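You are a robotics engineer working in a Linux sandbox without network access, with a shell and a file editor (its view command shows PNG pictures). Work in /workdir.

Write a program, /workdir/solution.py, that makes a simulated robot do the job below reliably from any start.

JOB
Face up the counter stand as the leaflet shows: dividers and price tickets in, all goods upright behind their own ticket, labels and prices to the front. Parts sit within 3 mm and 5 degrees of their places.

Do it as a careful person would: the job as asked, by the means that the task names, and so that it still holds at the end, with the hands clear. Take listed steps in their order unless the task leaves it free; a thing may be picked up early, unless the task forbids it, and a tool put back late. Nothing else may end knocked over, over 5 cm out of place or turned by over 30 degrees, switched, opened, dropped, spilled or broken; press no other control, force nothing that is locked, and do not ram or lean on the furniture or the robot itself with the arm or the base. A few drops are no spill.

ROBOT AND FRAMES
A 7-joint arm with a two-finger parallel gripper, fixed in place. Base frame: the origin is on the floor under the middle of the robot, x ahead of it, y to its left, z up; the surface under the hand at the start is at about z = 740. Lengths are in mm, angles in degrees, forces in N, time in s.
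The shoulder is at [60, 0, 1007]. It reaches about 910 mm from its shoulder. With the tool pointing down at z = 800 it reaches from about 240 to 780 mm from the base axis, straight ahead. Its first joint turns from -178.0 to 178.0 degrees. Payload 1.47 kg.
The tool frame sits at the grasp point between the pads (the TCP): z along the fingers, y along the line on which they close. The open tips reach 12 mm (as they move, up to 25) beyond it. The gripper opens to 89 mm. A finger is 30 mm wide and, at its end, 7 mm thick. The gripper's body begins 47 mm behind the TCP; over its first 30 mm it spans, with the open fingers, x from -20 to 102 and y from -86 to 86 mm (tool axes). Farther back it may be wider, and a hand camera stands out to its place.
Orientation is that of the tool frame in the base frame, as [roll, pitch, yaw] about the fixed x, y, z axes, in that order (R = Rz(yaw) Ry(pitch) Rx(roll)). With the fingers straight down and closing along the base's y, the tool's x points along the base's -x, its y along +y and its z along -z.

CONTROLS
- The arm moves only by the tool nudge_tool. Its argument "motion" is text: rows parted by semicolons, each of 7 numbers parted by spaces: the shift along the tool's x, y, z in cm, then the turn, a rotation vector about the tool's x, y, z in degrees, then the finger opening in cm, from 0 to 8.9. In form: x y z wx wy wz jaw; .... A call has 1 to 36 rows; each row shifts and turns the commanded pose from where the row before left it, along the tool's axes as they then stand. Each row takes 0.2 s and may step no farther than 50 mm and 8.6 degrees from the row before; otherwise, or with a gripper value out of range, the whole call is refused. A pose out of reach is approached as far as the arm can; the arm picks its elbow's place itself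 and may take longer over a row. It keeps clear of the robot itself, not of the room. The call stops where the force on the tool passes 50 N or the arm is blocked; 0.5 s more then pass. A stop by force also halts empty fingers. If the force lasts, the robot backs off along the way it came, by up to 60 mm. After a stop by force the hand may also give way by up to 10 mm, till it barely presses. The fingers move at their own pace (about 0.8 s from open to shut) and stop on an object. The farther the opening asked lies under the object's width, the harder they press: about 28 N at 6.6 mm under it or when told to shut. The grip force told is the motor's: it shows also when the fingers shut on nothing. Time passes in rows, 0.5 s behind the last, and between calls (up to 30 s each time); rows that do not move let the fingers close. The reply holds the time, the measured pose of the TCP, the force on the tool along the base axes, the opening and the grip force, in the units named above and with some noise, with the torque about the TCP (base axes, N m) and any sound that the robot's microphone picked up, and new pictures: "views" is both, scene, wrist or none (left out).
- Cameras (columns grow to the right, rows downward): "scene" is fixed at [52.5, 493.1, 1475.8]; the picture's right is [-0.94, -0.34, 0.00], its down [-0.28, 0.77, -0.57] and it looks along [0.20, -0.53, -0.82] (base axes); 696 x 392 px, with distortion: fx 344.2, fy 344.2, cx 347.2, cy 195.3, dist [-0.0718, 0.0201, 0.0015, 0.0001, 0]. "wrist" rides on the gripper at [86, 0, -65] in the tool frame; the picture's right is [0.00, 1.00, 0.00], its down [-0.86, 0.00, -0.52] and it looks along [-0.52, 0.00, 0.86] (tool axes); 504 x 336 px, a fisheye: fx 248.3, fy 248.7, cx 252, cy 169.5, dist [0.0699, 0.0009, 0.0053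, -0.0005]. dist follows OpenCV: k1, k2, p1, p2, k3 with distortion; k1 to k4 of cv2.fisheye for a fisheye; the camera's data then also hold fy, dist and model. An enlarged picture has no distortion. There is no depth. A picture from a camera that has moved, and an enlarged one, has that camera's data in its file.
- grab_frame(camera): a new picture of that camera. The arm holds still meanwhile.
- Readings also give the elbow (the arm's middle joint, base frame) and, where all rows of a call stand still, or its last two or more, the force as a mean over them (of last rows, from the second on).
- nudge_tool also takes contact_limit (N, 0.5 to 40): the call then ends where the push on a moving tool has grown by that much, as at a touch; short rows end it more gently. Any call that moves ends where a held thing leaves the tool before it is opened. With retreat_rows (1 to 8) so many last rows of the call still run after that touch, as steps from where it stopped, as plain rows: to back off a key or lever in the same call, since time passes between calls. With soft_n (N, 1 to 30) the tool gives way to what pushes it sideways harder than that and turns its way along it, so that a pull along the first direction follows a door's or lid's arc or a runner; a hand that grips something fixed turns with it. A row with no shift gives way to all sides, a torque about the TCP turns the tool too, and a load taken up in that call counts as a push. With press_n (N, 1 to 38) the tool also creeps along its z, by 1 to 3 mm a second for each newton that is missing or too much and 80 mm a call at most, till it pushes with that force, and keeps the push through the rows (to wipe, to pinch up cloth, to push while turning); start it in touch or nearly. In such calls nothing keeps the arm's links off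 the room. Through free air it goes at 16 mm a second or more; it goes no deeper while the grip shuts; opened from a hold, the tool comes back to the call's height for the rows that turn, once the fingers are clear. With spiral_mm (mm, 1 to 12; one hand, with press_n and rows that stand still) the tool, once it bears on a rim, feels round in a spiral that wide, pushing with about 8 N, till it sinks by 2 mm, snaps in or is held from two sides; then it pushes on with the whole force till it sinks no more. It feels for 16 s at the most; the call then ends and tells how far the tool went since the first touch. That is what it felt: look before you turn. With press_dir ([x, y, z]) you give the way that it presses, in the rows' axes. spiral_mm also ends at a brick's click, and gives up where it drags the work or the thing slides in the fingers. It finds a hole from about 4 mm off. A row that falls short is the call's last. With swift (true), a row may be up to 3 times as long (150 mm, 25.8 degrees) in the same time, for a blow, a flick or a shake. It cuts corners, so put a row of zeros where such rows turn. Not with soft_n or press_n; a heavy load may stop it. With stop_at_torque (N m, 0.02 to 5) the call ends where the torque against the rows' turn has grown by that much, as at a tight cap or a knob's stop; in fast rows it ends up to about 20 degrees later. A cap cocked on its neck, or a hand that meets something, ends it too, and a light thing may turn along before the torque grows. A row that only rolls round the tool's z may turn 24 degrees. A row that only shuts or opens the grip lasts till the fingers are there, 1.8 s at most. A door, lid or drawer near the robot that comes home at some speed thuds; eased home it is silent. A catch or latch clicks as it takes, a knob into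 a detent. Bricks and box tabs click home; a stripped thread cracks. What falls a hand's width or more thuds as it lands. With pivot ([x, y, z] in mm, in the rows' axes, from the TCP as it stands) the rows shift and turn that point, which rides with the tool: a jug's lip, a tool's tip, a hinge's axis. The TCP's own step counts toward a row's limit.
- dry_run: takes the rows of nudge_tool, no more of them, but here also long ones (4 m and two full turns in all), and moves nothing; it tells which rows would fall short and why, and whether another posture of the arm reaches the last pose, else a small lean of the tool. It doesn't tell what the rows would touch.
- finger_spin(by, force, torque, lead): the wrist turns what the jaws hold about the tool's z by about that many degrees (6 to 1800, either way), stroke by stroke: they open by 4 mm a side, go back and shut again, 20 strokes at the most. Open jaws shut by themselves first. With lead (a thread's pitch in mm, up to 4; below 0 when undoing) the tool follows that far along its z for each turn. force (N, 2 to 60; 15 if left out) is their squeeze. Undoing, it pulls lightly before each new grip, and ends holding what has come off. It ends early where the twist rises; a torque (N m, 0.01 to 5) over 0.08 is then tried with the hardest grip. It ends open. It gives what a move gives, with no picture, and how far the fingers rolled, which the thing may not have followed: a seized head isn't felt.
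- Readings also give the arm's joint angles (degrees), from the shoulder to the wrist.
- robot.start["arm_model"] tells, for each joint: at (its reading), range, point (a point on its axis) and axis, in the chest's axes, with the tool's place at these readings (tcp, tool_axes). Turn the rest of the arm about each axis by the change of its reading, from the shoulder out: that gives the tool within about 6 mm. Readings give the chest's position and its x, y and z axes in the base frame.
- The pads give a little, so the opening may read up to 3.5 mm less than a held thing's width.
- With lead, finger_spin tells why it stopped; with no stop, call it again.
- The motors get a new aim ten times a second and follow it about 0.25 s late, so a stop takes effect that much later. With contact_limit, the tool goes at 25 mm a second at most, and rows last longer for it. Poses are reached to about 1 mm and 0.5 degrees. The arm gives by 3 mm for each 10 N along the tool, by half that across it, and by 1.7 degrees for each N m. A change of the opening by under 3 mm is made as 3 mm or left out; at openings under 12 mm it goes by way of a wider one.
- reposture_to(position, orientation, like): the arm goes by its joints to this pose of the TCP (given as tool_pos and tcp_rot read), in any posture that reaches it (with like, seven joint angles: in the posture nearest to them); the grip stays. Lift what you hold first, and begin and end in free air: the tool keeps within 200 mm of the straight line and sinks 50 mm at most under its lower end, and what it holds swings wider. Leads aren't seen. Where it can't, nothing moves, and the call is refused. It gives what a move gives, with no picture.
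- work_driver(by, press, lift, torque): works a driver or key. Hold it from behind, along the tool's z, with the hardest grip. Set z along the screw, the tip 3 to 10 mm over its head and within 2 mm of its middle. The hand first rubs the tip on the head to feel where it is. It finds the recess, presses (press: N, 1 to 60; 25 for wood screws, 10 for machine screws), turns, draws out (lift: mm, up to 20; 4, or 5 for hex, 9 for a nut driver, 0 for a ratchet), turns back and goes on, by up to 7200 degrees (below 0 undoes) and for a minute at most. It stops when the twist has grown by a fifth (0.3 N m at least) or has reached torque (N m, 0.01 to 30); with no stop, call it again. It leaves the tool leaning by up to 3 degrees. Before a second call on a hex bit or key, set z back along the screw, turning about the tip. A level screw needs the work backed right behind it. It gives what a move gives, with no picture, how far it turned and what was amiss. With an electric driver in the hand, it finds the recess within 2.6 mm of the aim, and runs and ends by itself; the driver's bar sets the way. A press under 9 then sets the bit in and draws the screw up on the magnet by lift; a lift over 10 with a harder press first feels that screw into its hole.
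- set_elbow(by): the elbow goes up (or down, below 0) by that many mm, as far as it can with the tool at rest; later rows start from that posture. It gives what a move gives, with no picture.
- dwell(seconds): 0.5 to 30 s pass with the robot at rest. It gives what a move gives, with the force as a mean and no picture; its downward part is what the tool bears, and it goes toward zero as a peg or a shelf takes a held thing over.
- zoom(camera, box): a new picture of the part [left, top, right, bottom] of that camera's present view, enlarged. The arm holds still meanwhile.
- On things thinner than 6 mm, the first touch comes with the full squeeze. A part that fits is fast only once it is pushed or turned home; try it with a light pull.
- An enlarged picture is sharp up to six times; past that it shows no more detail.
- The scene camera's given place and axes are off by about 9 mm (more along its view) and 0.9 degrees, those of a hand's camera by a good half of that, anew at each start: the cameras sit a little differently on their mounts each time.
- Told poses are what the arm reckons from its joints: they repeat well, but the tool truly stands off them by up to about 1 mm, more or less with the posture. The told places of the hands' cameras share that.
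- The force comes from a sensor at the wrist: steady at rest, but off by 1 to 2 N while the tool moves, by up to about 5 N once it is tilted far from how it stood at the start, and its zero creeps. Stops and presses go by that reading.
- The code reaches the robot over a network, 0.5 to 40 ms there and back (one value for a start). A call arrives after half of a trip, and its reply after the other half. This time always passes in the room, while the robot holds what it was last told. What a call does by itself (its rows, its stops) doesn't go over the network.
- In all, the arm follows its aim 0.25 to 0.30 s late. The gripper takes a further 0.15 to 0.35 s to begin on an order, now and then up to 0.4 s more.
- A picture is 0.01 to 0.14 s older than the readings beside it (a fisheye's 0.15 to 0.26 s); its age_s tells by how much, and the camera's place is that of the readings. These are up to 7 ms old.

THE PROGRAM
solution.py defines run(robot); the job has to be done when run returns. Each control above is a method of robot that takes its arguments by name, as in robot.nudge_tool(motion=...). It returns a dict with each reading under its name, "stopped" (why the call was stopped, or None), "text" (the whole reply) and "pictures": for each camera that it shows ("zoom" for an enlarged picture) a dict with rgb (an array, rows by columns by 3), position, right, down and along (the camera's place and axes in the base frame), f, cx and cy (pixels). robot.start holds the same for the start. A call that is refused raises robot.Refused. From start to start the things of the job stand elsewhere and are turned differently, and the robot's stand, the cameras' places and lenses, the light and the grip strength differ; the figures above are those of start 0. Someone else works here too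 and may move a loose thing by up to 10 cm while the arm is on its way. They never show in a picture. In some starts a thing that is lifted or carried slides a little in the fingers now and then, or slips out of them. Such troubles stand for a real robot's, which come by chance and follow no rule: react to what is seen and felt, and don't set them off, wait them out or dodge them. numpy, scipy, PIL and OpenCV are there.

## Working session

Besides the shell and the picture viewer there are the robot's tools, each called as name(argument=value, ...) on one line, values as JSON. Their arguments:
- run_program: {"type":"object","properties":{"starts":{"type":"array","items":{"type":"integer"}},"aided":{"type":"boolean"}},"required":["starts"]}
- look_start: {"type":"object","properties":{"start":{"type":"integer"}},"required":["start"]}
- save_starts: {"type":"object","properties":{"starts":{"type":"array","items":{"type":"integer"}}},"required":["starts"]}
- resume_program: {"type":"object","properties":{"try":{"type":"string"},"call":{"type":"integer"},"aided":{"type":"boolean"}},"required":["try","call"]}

Start 0 reads:
clock: 0.0
tool_pos: [405.4, 28.3, 1079.7]
tcp_rot: [-180.0, 0.0, -179.9]
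wrist_force: [0.0, 0.0, 0.0]
wrist_torque: [0.0, 0.0, 0.0]
finger_gap: 88.8
gripper_force: 0.0
joint angles: [78.9, -48.2, -47.4, 120.4, -33.5, 95.6, -140.8]
elbow: [59.9, -197.9, 1229.2]
chest position: [-0.1, 0.0, 1007.0]
chest axes: [[1.0, 0.0004, 0.0], [-0.0004, 1.0, 0.0], [0.0, 0.0, 1.0]]
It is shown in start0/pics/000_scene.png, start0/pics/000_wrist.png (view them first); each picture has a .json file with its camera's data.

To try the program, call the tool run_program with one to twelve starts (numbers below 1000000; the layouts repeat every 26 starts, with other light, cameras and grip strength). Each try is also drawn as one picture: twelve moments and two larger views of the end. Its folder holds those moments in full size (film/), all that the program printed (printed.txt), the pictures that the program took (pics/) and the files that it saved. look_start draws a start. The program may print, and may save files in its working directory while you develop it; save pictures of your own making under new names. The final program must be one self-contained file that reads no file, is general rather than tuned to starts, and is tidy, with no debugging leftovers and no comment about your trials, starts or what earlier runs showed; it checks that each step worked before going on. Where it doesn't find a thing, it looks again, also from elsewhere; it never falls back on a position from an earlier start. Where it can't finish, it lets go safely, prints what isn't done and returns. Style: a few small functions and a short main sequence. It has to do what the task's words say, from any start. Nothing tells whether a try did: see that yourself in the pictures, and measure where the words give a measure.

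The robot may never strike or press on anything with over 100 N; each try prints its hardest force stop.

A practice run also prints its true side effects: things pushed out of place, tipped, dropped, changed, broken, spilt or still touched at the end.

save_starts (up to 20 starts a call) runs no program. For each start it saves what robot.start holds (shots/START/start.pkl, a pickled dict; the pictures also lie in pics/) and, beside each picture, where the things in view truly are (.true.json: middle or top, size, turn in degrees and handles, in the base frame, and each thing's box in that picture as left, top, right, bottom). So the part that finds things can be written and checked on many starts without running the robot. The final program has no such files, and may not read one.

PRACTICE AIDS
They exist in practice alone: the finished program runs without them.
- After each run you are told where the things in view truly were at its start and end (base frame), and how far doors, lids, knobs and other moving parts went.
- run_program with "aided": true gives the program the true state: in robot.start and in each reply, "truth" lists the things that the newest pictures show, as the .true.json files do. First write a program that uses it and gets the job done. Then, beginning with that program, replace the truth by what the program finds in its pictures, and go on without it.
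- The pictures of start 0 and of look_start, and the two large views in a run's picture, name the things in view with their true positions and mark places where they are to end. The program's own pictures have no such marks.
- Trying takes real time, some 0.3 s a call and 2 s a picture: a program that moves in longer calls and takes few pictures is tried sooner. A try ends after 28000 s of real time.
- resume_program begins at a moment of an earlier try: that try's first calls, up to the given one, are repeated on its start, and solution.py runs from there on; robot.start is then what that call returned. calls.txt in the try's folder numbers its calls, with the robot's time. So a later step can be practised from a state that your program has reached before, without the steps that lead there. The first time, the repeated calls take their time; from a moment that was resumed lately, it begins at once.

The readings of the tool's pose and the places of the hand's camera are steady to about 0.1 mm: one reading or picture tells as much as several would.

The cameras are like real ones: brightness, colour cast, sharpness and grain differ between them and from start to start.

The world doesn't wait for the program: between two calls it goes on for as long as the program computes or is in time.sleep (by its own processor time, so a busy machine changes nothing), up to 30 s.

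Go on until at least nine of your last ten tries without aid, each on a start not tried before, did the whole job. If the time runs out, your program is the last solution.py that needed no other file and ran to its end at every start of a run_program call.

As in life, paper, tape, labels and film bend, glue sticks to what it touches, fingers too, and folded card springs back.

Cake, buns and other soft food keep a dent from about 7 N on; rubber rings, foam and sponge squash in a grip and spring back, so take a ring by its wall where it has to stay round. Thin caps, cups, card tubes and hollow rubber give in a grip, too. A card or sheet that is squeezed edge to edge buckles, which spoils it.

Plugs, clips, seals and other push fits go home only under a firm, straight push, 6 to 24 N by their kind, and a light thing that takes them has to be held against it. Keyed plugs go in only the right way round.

```bash
cd /workdir; ls -laR . | head -50; cat start0/pics/*.json; nproc; free -g; python3 -c "import cv2, numpy, scipy; print(cv2.__version__, numpy.__version__, scipy.__version__)"; python3 --version
```

```text
.:
total 16
drwxr-xr-x  4 agent agent 4096 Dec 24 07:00 .
drwxr-xr-x 22 root  root  4096 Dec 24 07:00 ..
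drwxr-xr-x  2 agent agent 4096 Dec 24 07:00 pics
drwxr-xr-x  3 agent agent 4096 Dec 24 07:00 start0

./pics:
total 8
drwxr-xr-x 2 agent agent 4096 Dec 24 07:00 .
drwxr-xr-x 4 agent agent 4096 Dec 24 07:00 ..

./start0:
total 12
drwxr-xr-x 3 agent agent 4096 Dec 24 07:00 .
drwxr-xr-x 4 agent agent 4096 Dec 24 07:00 ..
drwxr-xr-x 2 agent agent 4096 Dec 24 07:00 pics

./start0/pics:
total 628
drwxr-xr-x 2 agent agent   4096 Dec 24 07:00 .
drwxr-xr-x 3 agent agent   4096 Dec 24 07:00 ..
-rw-r--r-- 1 agent agent    274 Jan  1  1970 000_scene.json
-rw-r--r-- 1 agent agent 369000 Jan  1  1970 000_scene.png
-rw-r--r-- 1 agent agent    268 Jan  1  1970 000_wrist.json
-rw-r--r-- 1 agent agent 251248 Jan  1  1970 000_wrist.png
{"position": [52.5, 493.1, 1475.8], "right": [-0.9389, -0.3443, 0.0], "down": [-0.2835, 0.7731, -0.5674], "along": [0.1954, -0.5327, -0.8234], "f": 344.2, "cx": 347.2, "cy": 195.3, "fy": 344.2, "dist": [-0.0718, 0.0201, 0.0015, 0.0001, 0], "model": "radial", "age_s": 0.081}{"position": [319.5, 27.7, 1144.2], "right": [-0.0019, 1.0, 0.0004], "down": [0.8564, 0.0014, 0.5165], "along": [0.5165, 0.0012, -0.8564], "f": 248.3, "cx": 252.0, "cy": 169.5, "fy": 248.7, "dist": [0.0699, 0.0009, 0.0053, -0.0005], "model": "fisheye", "age_s": 0.245}2
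               total        used        free      shared  buff/cache   available
Mem:               3           0           3           0           0           3
Swap:              0           0           0
4.12.0 2.3.5 1.16.1
Python 3.13.15
```

View /workdir/start0/pics/000_scene.png

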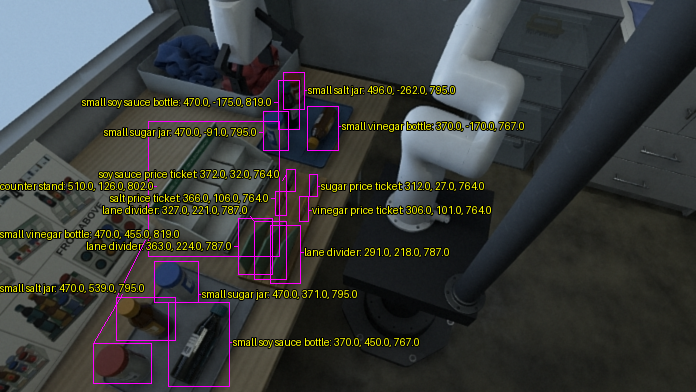

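View /workdir/start0/pics/000_wrist.png

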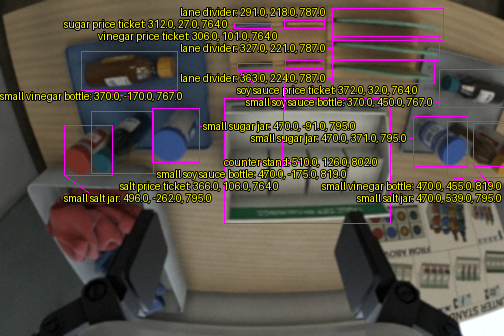

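save_starts(starts=[0,1,2,3,4,5,6,7,8,9,10,11,12,13,14,15,16,17,18,19])

```text
shots/0: start.pkl, pics/000_scene.true.json, pics/000_wrist.true.json
shots/1: start.pkl, pics/000_scene.true.json, pics/000_wrist.true.json
shots/2: start.pkl, pics/000_scene.true.json, pics/000_wrist.true.json
shots/3: start.pkl, pics/000_scene.true.json, pics/000_wrist.true.json
shots/4: start.pkl, pics/000_scene.true.json, pics/000_wrist.true.json
shots/5: start.pkl, pics/000_scene.true.json, pics/000_wrist.true.json
shots/6: start.pkl, pics/000_scene.true.json, pics/000_wrist.true.json
shots/7: start.pkl, pics/000_scene.true.json, pics/000_wrist.true.json
shots/8: start.pkl, pics/000_scene.true.json, pics/000_wrist.true.json
shots/9: start.pkl, pics/000_scene.true.json, pics/000_wrist.true.json
shots/10: start.pkl, pics/000_scene.true.json, pics/000_wrist.true.json
shots/11: start.pkl, pics/000_scene.true.json, pics/000_wrist.true.json
shots/12: start.pkl, pics/000_scene.true.json, pics/000_wrist.true.json
shots/13: start.pkl, pics/000_scene.true.json, pics/000_wrist.true.json
shots/14: start.pkl, pics/000_scene.true.json, pics/000_wrist.true.json
shots/15: start.pkl, pics/000_scene.true.json, pics/000_wrist.true.json
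shots/16: start.pkl, pics/000_scene.true.json, pics/000_wrist.true.json
shots/17: start.pkl, pics/000_scene.true.json, pics/000_wrist.true.json
shots/18: start.pkl, pics/000_scene.true.json, pics/000_wrist.true.json
shots/19: start.pkl, pics/000_scene.true.json, pics/000_wrist.true.json
```

look_start(start=1)

```text
clock: 0.0
tool_pos: [277.0, 420.7, 1012.1]
tcp_rot: [179.9, 0.1, 180.0]
wrist_force: [0.0, 0.0, 0.0]
wrist_torque: [0.0, 0.0, 0.0]
finger_gap: 88.7
gripper_force: 0.0
joint angles: [60.6, -0.8, 2.1, 110.4, -0.1, 70.3, -117.2]
elbow: [82.0, 42.9, 1300.9]
chest position: [-0.0, 0.0, 1006.9]
chest axes: [[1.0, 0.0, 0.0], [0.0, 1.0, 0.0], [0.0, 0.0, 1.0]]
pictures: runs/002_start1/pics/000_scene.png, runs/002_start1/pics/000_wrist.png
```

```bash
cd /workdir; ls shots/0 shots/0/pics; cat shots/0/pics/000_scene.true.json; echo; cat shots/0/pics/000_wrist.true.json | head -c 1500; python3 -c "
import pickle
d=pickle.load(open('shots/0/start.pkl','rb'))
for k,v in d.items():
    if k=='pictures':
        for c,p in v.items(): print(c,{a:(b if a!='rgb' else b.shape) for a,b in p.items()})
    else: print(k,v)
"
```

```text
shots/0:
pics
start.pkl

shots/0/pics:
000_scene.json
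000_scene.png
000_scene.true.json
000_wrist.json
000_wrist.png
000_wrist.true.json
{"time_s": 0.0, "things": [{"name": "counter stand", "centre": [510.0, 126.0, 802.0], "size": [280.0, 160.0, 125.0], "yaw": -88.0, "tilt": 0, "foot_top_z": [740.0, 865.0], "box": [148, 121, 279, 256]}, {"name": "lane divider", "centre": [291.0, 218.0, 787.0], "size": [4.0, 138.0, 85.0], "yaw": 4.0, "tilt": 0, "foot_top_z": [745.0, 830.0], "box": [270, 225, 300, 283]}, {"name": "lane divider", "centre": [327.0, 221.0, 787.0], "size": [4.0, 138.0, 85.0], "yaw": 4.0, "tilt": 0, "foot_top_z": [745.0, 830.0], "box": [254, 221, 286, 279]}, {"name": "lane divider", "centre": [363.0, 224.0, 787.0], "size": [4.0, 138.0, 85.0], "yaw": 4.0, "tilt": 0, "foot_top_z": [745.0, 830.0], "box": [238, 218, 272, 274]}, {"name": "soy sauce price ticket", "centre": [372.0, 32.0, 764.0], "size": [52.0, 3.0, 38.0], "yaw": -86.0, "tilt": 0, "foot_top_z": [745.0, 783.0], "box": [286, 169, 295, 191]}, {"name": "small soy sauce bottle", "centre": [370.0, 450.0, 767.0], "size": [46.0, 46.0, 150.0], "yaw": 0.0, "tilt": 90, "foot_top_z": [735.0, 798.0], "box": [168, 302, 229, 386]}, {"name": "small soy sauce bottle", "centre": [470.0, -175.0, 819.0], "size": [46.0, 46.0, 150.0], "yaw": 80.0, "tilt": 0, "foot_top_z": [744.0, 894.0], "box": [278, 80, 299, 129]}, {"name": "vinegar price ticket", "centre": [306.0, 101.0, 764.0], "size": [52.0, 3.0, 38.0], "yaw": -86.0, "tilt": 0, "foot_top_z": [745.0, 783.0], "box": [299, 196, 308, 221]}, {"name": "small vinegar bottle", "centre": [470.0, 455.0, 819.0], "size": [46.0, 46.0, 150.0], "yaw": -165.0, "tilt": 0, "foot_top_z": [744.0, 894.0], "box": [116, 297, 175, 340]}, {"name": "small vinegar bottle", "centre": [370.0, -170.0, 767.0], "size": [46.0, 46.0, 150.0], "yaw": -180.0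, "tilt": 90, "foot_top_z": [735.0, 798.0], "box": [307, 106, 338, 150]}, {"name": "sugar price ticket", "centre": [312.0, 27.0, 764.0], "size": [52.0, 3.0, 38.0], "yaw": -86.0, "tilt": 0, "foot_top_z": [745.0, 783.0], "box": [309, 174, 317, 196]}, {"name": "small sugar jar", "centre": [470.0, 371.0, 795.0], "size": [51.0, 51.0, 102.0], "yaw": -30.0, "tilt": 0, "foot_top_z": [744.0, 846.0], "box": [154, 261, 198, 302]}, {"name": "small sugar jar", "centre": [470.0, -91.0, 795.0], "size": [51.0, 51.0, 102.0], "yaw": 130.0, "tilt": 0, "foot_top_z": [744.0, 846.0], "box": [263, 111, 288, 150]}, {"name": "salt price ticket", "centre": [366.0, 106.0, 764.0], "size": [52.0, 3.0, 38.0], "yaw": -86.0, "tilt": 0, "foot_top_z": [745.0, 783.0], "box": [275, 191, 286, 215]}, {"name": "small salt jar", "centre": [470.0, 539.0, 795.0], "size": [51.0, 51.0, 102.0], "yaw": 40.0, "tilt": 0, "foot_top_z": [744.0, 846.0], "box": [93, 343, 151, 383]}, {"name": "small salt jar", "centre": [496.0, -262.0, 795.0], "size": [51.0, 51.0, 102.0], "yaw": -86.0, "tilt": 0, "foot_top_z": [744.0, 846.0], "box": [283, 72, 304, 109]}]}
{"time_s": 0.0, "things": [{"name": "counter stand", "centre": [510.0, 126.0, 802.0], "size": [280.0, 160.0, 125.0], "yaw": -88.0, "tilt": 0, "foot_top_z": [740.0, 865.0], "box": [224, 98, 390, 223]}, {"name": "lane divider", "centre": [291.0, 218.0, 787.0], "size": [4.0, 138.0, 85.0], "yaw": 4.0, "tilt": 0, "foot_top_z": [745.0, 830.0], "box": [332, 8, 443, 40]}, {"name": "lane divider", "centre": [327.0, 221.0, 787.0], "size": [4.0, 138.0, 85.0], "yaw": 4.0, "tilt": 0, "foot_top_z": [745.0, 830.0], "box": [332, 36, 439, 60]}, {"name": "lane divider", "centre": [363.0, 224.0, 787.0], "size": [4.0, 138.0, 85.0], "yaw": 4.0, "tilt": 0, "foot_top_z": [745.0, 830.0], "box":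 [332, 59, 434, 83]}, {"name": "soy sauce price ticket", "centre": [372.0, 32.0, 764.0], "size": [52.0, 3.0, 38.0], "yaw": -86.0, "tilt": 0, "foot_top_z": [745.0, 783.0], "box": [237, 63, 273, 70]}, {"name": "small soy sauce bottle", "centre": [370.0, 450.0, 767.0], "size": [46.0, 46.0, 150.0], "yaw": 0.0, "tilt": 90, "foot_top_z": [735.0, 798.0], "box": [439, 69, 508, 107]}, {"name": "small soy sauce bottle", "centre": [470.0, -175.0, 819.0], "size": [46.0, 46.0, 150.0], "yaw": 80.0, "tilt": 0, "foot_top_z": [744.0, 894.0], "box": [91, 111, 153, 173]}, {"name": "vinegar price ticket", "centre": [306.0, 101.0, 764.0], "size": [52.0, 3.0, 38.0], "yaw": -86.0, "tilt": 0, "foot_top_z": [745.0, 783.0], "box": [284, 20, 324, 28]}, {"name": "small vinegar bottle", "centre": [470.0, 455.0, 819.0], "size": [46.0, 46.0stopped None
text clock: 0.0
tool_pos: [405.4, 28.3, 1079.7]
tcp_rot: [-180.0, 0.0, -179.9]
wrist_force: [0.0, 0.0, 0.0]
wrist_torque: [0.0, 0.0, 0.0]
finger_gap: 88.8
gripper_force: 0.0
joint angles: [78.9, -48.2, -47.4, 120.4, -33.5, 95.6, -140.8]
elbow: [59.9, -197.9, 1229.2]
chest position: [-0.1, 0.0, 1007.0]
chest axes: [[1.0, 0.0004, 0.0], [-0.0004, 1.0, 0.0], [0.0, 0.0, 1.0]]
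clock 0.0
tool_pos [405.4, 28.3, 1079.7]
tcp_rot [-180.0, 0.0, -179.9]
wrist_force [0.0, 0.0, 0.0]
wrist_torque [0.0, 0.0, 0.0]
finger_gap 88.8
gripper_force 0.0
joint angles [78.9, -48.2, -47.4, 120.4, -33.5, 95.6, -140.8]
elbow [59.9, -197.9, 1229.2]
chest position [-0.1, 0.0, 1007.0]
chest axes [[1.0, 0.0004, 0.0], [-0.0004, 1.0, 0.0], [0.0, 0.0, 1.0]]
scene {'position': array([  52.5,  493.1, 1475.8]), 'right': array([-0.9389, -0.3443,  0.    ]), 'down': array([-0.2835,  0.7731, -0.5674]), 'along': array([ 0.1954, -0.5327, -0.8234]), 'f': 344.2, 'cx': 347.2, 'cy': 195.3, 'fy': 344.2, 'dist': array([-0.0718,  0.0201,  0.0015,  0.0001,  0.    ]), 'model': 'radial', 'age_s': 0.081, 'rgb': (392, 696, 3)}
wrist {'position': array([ 319.5,   27.7, 1144.2]), 'right': array([-1.9e-03,  1.0e+00,  4.0e-04]), 'down': array([0.8564, 0.0014, 0.5165]), 'along': array([ 0.5165,  0.0012, -0.8564]), 'f': 248.3, 'cx': 252.0, 'cy': 169.5, 'fy': 248.7, 'dist': array([ 0.0699,  0.0009,  0.0053, -0.0005]), 'model': 'fisheye', 'age_s': 0.245, 'rgb': (336, 504, 3)}
arm_model {'at': [78.86, -48.19, -47.39, 120.43, -33.46, 95.56, -140.81], 'range': [[-175.0, 175.0], [-116.0, 118.0], [-175.0, 175.0], [-3.0, 181.0], [-175.0, 175.0], [-95.0, 178.0], [-175.0, 175.0]], 'point': [[60.0, 0.0, 0.0], [60.0, 0.0, 0.0], [17.8, -214.3, 195.3], [60.3, -198.5, 221.8], [346.4, -19.9, 319.6], [346.4, -19.9, 319.6], [405.3, 28.2, 222.6]], 'axis': [[0.0, 0.0, 1.0], [-0.9812, 0.1932, 0.0], [-0.144, -0.7313, 0.6667], [-0.5694, 0.6122, 0.5486], [0.7708, 0.6296, 0.0975], [-0.6326, 0.7745, -0.0002], [0.0005, 0.0002, -1.0]], 'slides': [False, False, False, False, False, False, False], 'tcp': [405.4, 28.2, 72.8], 'tool_axes': [[-1.0, -0.0009, -0.0005], [-0.0009, 1.0, 0.0002], [0.0005, 0.0002, -1.0]]}
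```

View /workdir/runs/002_start1/pics/000_scene.png

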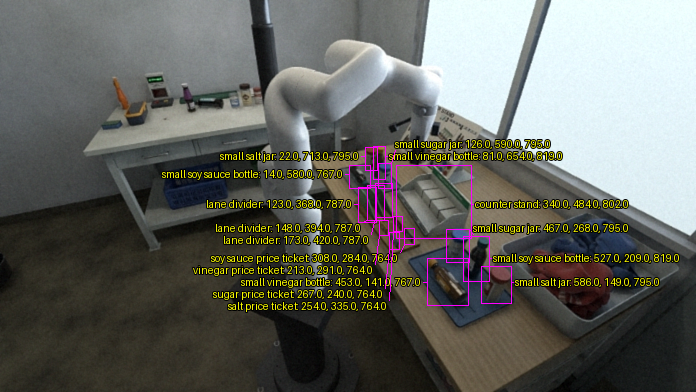

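View /workdir/runs/002_start1/pics/000_wrist.png

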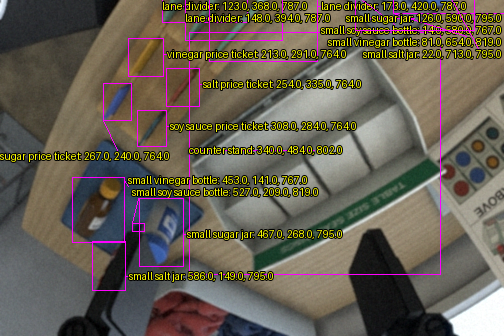

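save_starts(starts=[20,21,22,23,24,25])

```text
shots/20: start.pkl, pics/000_scene.true.json, pics/000_wrist.true.json
shots/21: start.pkl, pics/000_scene.true.json, pics/000_wrist.true.json
shots/22: start.pkl, pics/000_scene.true.json, pics/000_wrist.true.json
shots/23: start.pkl, pics/000_scene.true.json, pics/000_wrist.true.json
shots/24: start.pkl, pics/000_scene.true.json, pics/000_wrist.true.json
shots/25: start.pkl, pics/000_scene.true.json, pics/000_wrist.true.json
```

```bash
cd /workdir; mkdir -p dev; cat > dev/mont.py <<'E'
import cv2, numpy as np, sys
def mont(files, cols, out, scale=1.0, labels=None):
    ims=[cv2.imread(f) if isinstance(f,str) else f for f in files]
    h=max(i.shape[0] for i in ims); w=max(i.shape[1] for i in ims)
    rows=(len(ims)+cols-1)//cols
    M=np.zeros((rows*h,cols*w,3),np.uint8)
    for k,i in enumerate(ims):
        i=i.copy()
        if labels: cv2.putText(i,str(labels[k]),(5,20),0,0.7,(0,255,255),2)
        M[k//cols*h:k//cols*h+i.shape[0],k%cols*w:k%cols*w+i.shape[1]]=i
    if scale!=1: M=cv2.resize(M,None,fx=scale,fy=scale,interpolation=cv2.INTER_AREA if scale<1 else cv2.INTER_CUBIC)
    cv2.imwrite(out,M)
E
cd dev; python3 -c "
from mont import *
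mont([f'../shots/{i}/pics/000_scene.png' for i in range(9)],3,'m_scene0.png',labels=range(9))
mont([f'../shots/{i}/pics/000_wrist.png' for i in range(12)],4,'m_wrist0.png',labels=range(12))
mont([f'../shots/{i}/pics/000_wrist.png' for i in range(12,26)],4,'m_wrist1.png',labels=range(12,26))
"
python3 - <<'E'
import json,pickle,numpy as np
for i in range(26):
    d=pickle.load(open(f'/workdir/shots/{i}/start.pkl','rb'))
    t=json.load(open(f'/workdir/shots/{i}/pics/000_scene.true.json'))['things']
    s=[x for x in t if x['name']=='counter stand']
    p=d['pictures']
    print(i,d['tool_pos'],d['tcp_rot'],d['finger_gap'],d['chest position'],len(t),s and (s[0]['centre'],s[0]['size'],s[0]['yaw']),p['scene']['position'],p['scene']['rgb'].shape,p['scene']['f'],p['wrist']['rgb'].shape,p['wrist']['f'],p['wrist']['model'])
E
```

```text
0 [405.4, 28.3, 1079.7] [-180.0, 0.0, -179.9] 88.8 [-0.1, 0.0, 1007.0] 16 ([510.0, 126.0, 802.0], [280.0, 160.0, 125.0], -88.0) [  52.5  493.1 1475.8] (392, 696, 3) 344.2 (336, 504, 3) 248.3 fisheye
1 [277.0, 420.7, 1012.1] [179.9, 0.1, 180.0] 88.7 [-0.0, 0.0, 1006.9] 16 ([340.0, 484.0, 802.0], [280.0, 160.0, 125.0], -53.0) [ 396.  -490.4 1479. ] (392, 696, 3) 293.5 (336, 504, 3) 248.3 fisheye
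2 [391.4, 8.0, 1049.1] [180.0, -0.1, 179.9] 88.7 [-0.0, 0.1, 1007.0] 16 ([512.0, 554.0, 802.0], [280.0, 160.0, 125.0], 31.0) [ 224.6  648.3 1314.5] (392, 696, 3) 226.5 (336, 504, 3) 248.3 fisheye
3 [219.4, 366.3, 1088.7] [180.0, 0.0, 180.0] 88.8 [-0.1, -0.2, 1006.8] 16 ([317.0, 503.0, 802.0], [280.0, 160.0, 125.0], -40.0) [  54.9  651.7 1314.7] (392, 696, 3) 226.5 (336, 504, 3) 248.3 fisheye
4 [344.0, -192.3, 1104.8] [180.0, 0.0, -179.9] 88.8 [0.0, 0.0, 1006.8] 16 ([531.0, 214.0, 802.0], [280.0, 160.0, 125.0], -91.0) [  58.5  644.6 1318.5] (392, 696, 3) 337.5 (336, 504, 3) 248.3 fisheye
5 [91.6, 454.0, 1051.0] [180.0, -0.1, 179.9] 88.9 [-0.1, -0.0, 1007.0] 16 ([312.0, 484.0, 802.0], [280.0, 160.0, 125.0], -40.0) [ 219.9  498.3 1313.7] (392, 696, 3) 248.6 (336, 504, 3) 248.3 fisheye
6 [298.8, 309.3, 1018.0] [180.0, 0.0, -180.0] 88.7 [-0.1, 0.0, 1007.0] 16 ([442.0, 511.0, 802.0], [280.0, 160.0, 125.0], -26.0) [ 398.7  495.  1474.7] (392, 696, 3) 237.1 (336, 504, 3) 248.3 fisheye
7 [381.5, 128.4, 1109.6] [-179.9, 0.0, -180.0] 88.9 [-0.1, 0.0, 1006.9] 16 ([384.0, 428.0, 802.0], [280.0, 160.0, 125.0], -32.0) [  55.5  646.1 1475.5] (392, 696, 3) 272.0 (336, 504, 3) 248.3 fisheye
8 [422.2, 163.5, 1038.7] [-180.0, -0.1, -179.9] 88.8 [-0.2, 0.1, 1006.8] 16 ([516.0, 193.0, 802.0], [280.0, 160.0, 125.0], -85.0) [  55.2  642.4 1317.5] (392, 696, 3) 322.6 (336, 504, 3) 248.3 fisheye
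9 [213.9, 350.5, 1011.4] [180.0, 0.0, -180.0] 88.8 [-0.1, -0.1, 1007.0] 16 ([484.0, 528.0, 802.0], [280.0, 160.0, 125.0], -37.0) [ 402.3  501.  1473.8] (392, 696, 3) 226.5 (336, 504, 3) 248.3 fisheye
10 [441.0, 211.7, 1091.6] [-179.9, 0.1, 180.0] 88.8 [-0.0, 0.0, 1007.1] 16 ([397.0, 456.0, 802.0], [280.0, 160.0, 125.0], -50.0) [ 225.4  647.7 1474.9] (392, 696, 3) 226.5 (336, 504, 3) 248.3 fisheye
11 [369.9, 77.8, 1093.8] [-179.8, 0.0, -180.0] 88.8 [0.2, 0.0, 1007.0] 16 ([404.0, 472.0, 802.0], [280.0, 160.0, 125.0], -60.0) [  57.1  651.2 1315.8] (392, 696, 3) 226.5 (336, 504, 3) 248.3 fisheye
12 [391.5, 8.7, 1108.1] [179.9, 0.2, 179.9] 88.7 [-0.1, 0.2, 1007.0] 16 ([385.0, 504.0, 802.0], [280.0, 160.0, 125.0], -28.0) [  55.3  502.8 1315.1] (392, 696, 3) 226.5 (336, 504, 3) 248.3 fisheye
13 [461.8, 30.8, 1105.8] [-179.9, 0.0, 179.9] 88.8 [0.0, 0.1, 1006.9] 16 ([333.0, 480.0, 802.0], [280.0, 160.0, 125.0], -44.0) [  51.   644.3 1315. ] (392, 696, 3) 226.5 (336, 504, 3) 248.3 fisheye
14 [154.4, 417.4, 1048.2] [-180.0, 0.0, 180.0] 88.7 [0.1, -0.1, 1007.0] 16 ([344.0, 452.0, 802.0], [280.0, 160.0, 125.0], -40.0) [ 217.7  646.1 1314.4] (392, 696, 3) 265.9 (336, 504, 3) 248.3 fisheye
15 [239.2, 338.1, 1001.6] [-179.9, 0.0, -180.0] 88.8 [-0.0, 0.0, 1006.9] 16 ([291.0, 481.0, 802.0], [280.0, 160.0, 125.0], -45.0) [  55.7  649.3 1315. ] (392, 696, 3) 226.5 (336, 504, 3) 248.3 fisheye
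16 [179.0, 463.5, 1005.8] [180.0, 0.0, -180.0] 88.9 [-0.0, 0.2, 1007.0] 16 ([445.0, 492.0, 802.0], [280.0, 160.0, 125.0], -49.0) [ 216.   643.3 1476.2] (392, 696, 3) 226.5 (336, 504, 3) 248.3 fisheye
17 [426.8, 179.5, 1024.2] [-179.9, 0.1, -179.9] 88.8 [0.0, -0.1, 1006.9] 16 ([408.0, 505.0, 802.0], [280.0, 160.0, 125.0], -41.0) [ 396.1  496.1 1474.8] (392, 696, 3) 275.5 (336, 504, 3) 248.3 fisheye
18 [357.0, 39.6, 1093.7] [180.0, 0.0, -180.0] 88.7 [0.1, -0.1, 1007.0] 16 ([306.0, 505.0, 802.0], [280.0, 160.0, 125.0], -59.0) [ 397.6  500.  1473.8] (392, 696, 3) 226.5 (336, 504, 3) 248.3 fisheye
19 [439.2, 304.5, 1050.0] [179.9, 0.0, -180.0] 88.7 [-0.1, -0.0, 1007.0] 16 ([322.0, 541.0, 802.0], [280.0, 160.0, 125.0], -41.0) [ 219.   646.7 1314.1] (392, 696, 3) 226.5 (336, 504, 3) 248.3 fisheye
20 [268.8, -265.3, 1031.7] [-180.0, 0.0, -180.0] 88.9 [-0.1, 0.0, 1006.9] 16 ([523.0, 40.0, 802.0], [280.0, 160.0, 125.0], -103.0) [ 223.4  493.2 1476.1] (392, 696, 3) 340.0 (336, 504, 3) 248.3 fisheye
21 [187.7, 381.7, 1068.4] [-180.0, 0.0, 180.0] 88.8 [-0.1, -0.0, 1006.9] 16 ([497.0, 541.0, 802.0], [280.0, 160.0, 125.0], -44.0) [  58.1  653.1 1317. ] (392, 696, 3) 226.5 (336, 504, 3) 248.3 fisheye
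22 [371.0, 45.7, 1073.6] [-179.9, 0.1, 180.0] 88.8 [0.1, -0.0, 1007.1] 16 ([326.0, 543.0, 802.0], [280.0, 160.0, 125.0], -48.0) [  55.8  504.7 1316. ] (392, 696, 3) 226.5 (336, 504, 3) 248.3 fisheye
23 [387.6, 33.0, 1078.3] [180.0, 0.1, -179.9] 88.8 [-0.2, -0.0, 1007.2] 16 ([515.0, 149.0, 802.0], [280.0, 160.0, 125.0], -102.0) [  50.7  642.  1476.5] (392, 696, 3) 326.9 (336, 504, 3) 248.3 fisheye
24 [463.1, 60.8, 1060.3] [179.9, -0.2, 180.0] 88.8 [-0.1, 0.1, 1007.0] 16 ([364.0, 415.0, 802.0], [280.0, 160.0, 125.0], -39.0) [ 221.6  644.5 1474.9] (392, 696, 3) 248.3 (336, 504, 3) 248.3 fisheye
25 [437.7, -99.6, 1055.6] [-180.0, -0.1, -179.9] 88.8 [-0.2, -0.1, 1007.0] 16 ([414.0, 458.0, 802.0], [280.0, 160.0, 125.0], -32.0) [  58.1  648.6 1476.5] (392, 696, 3) 226.5 (336, 504, 3) 248.3 fisheye
```

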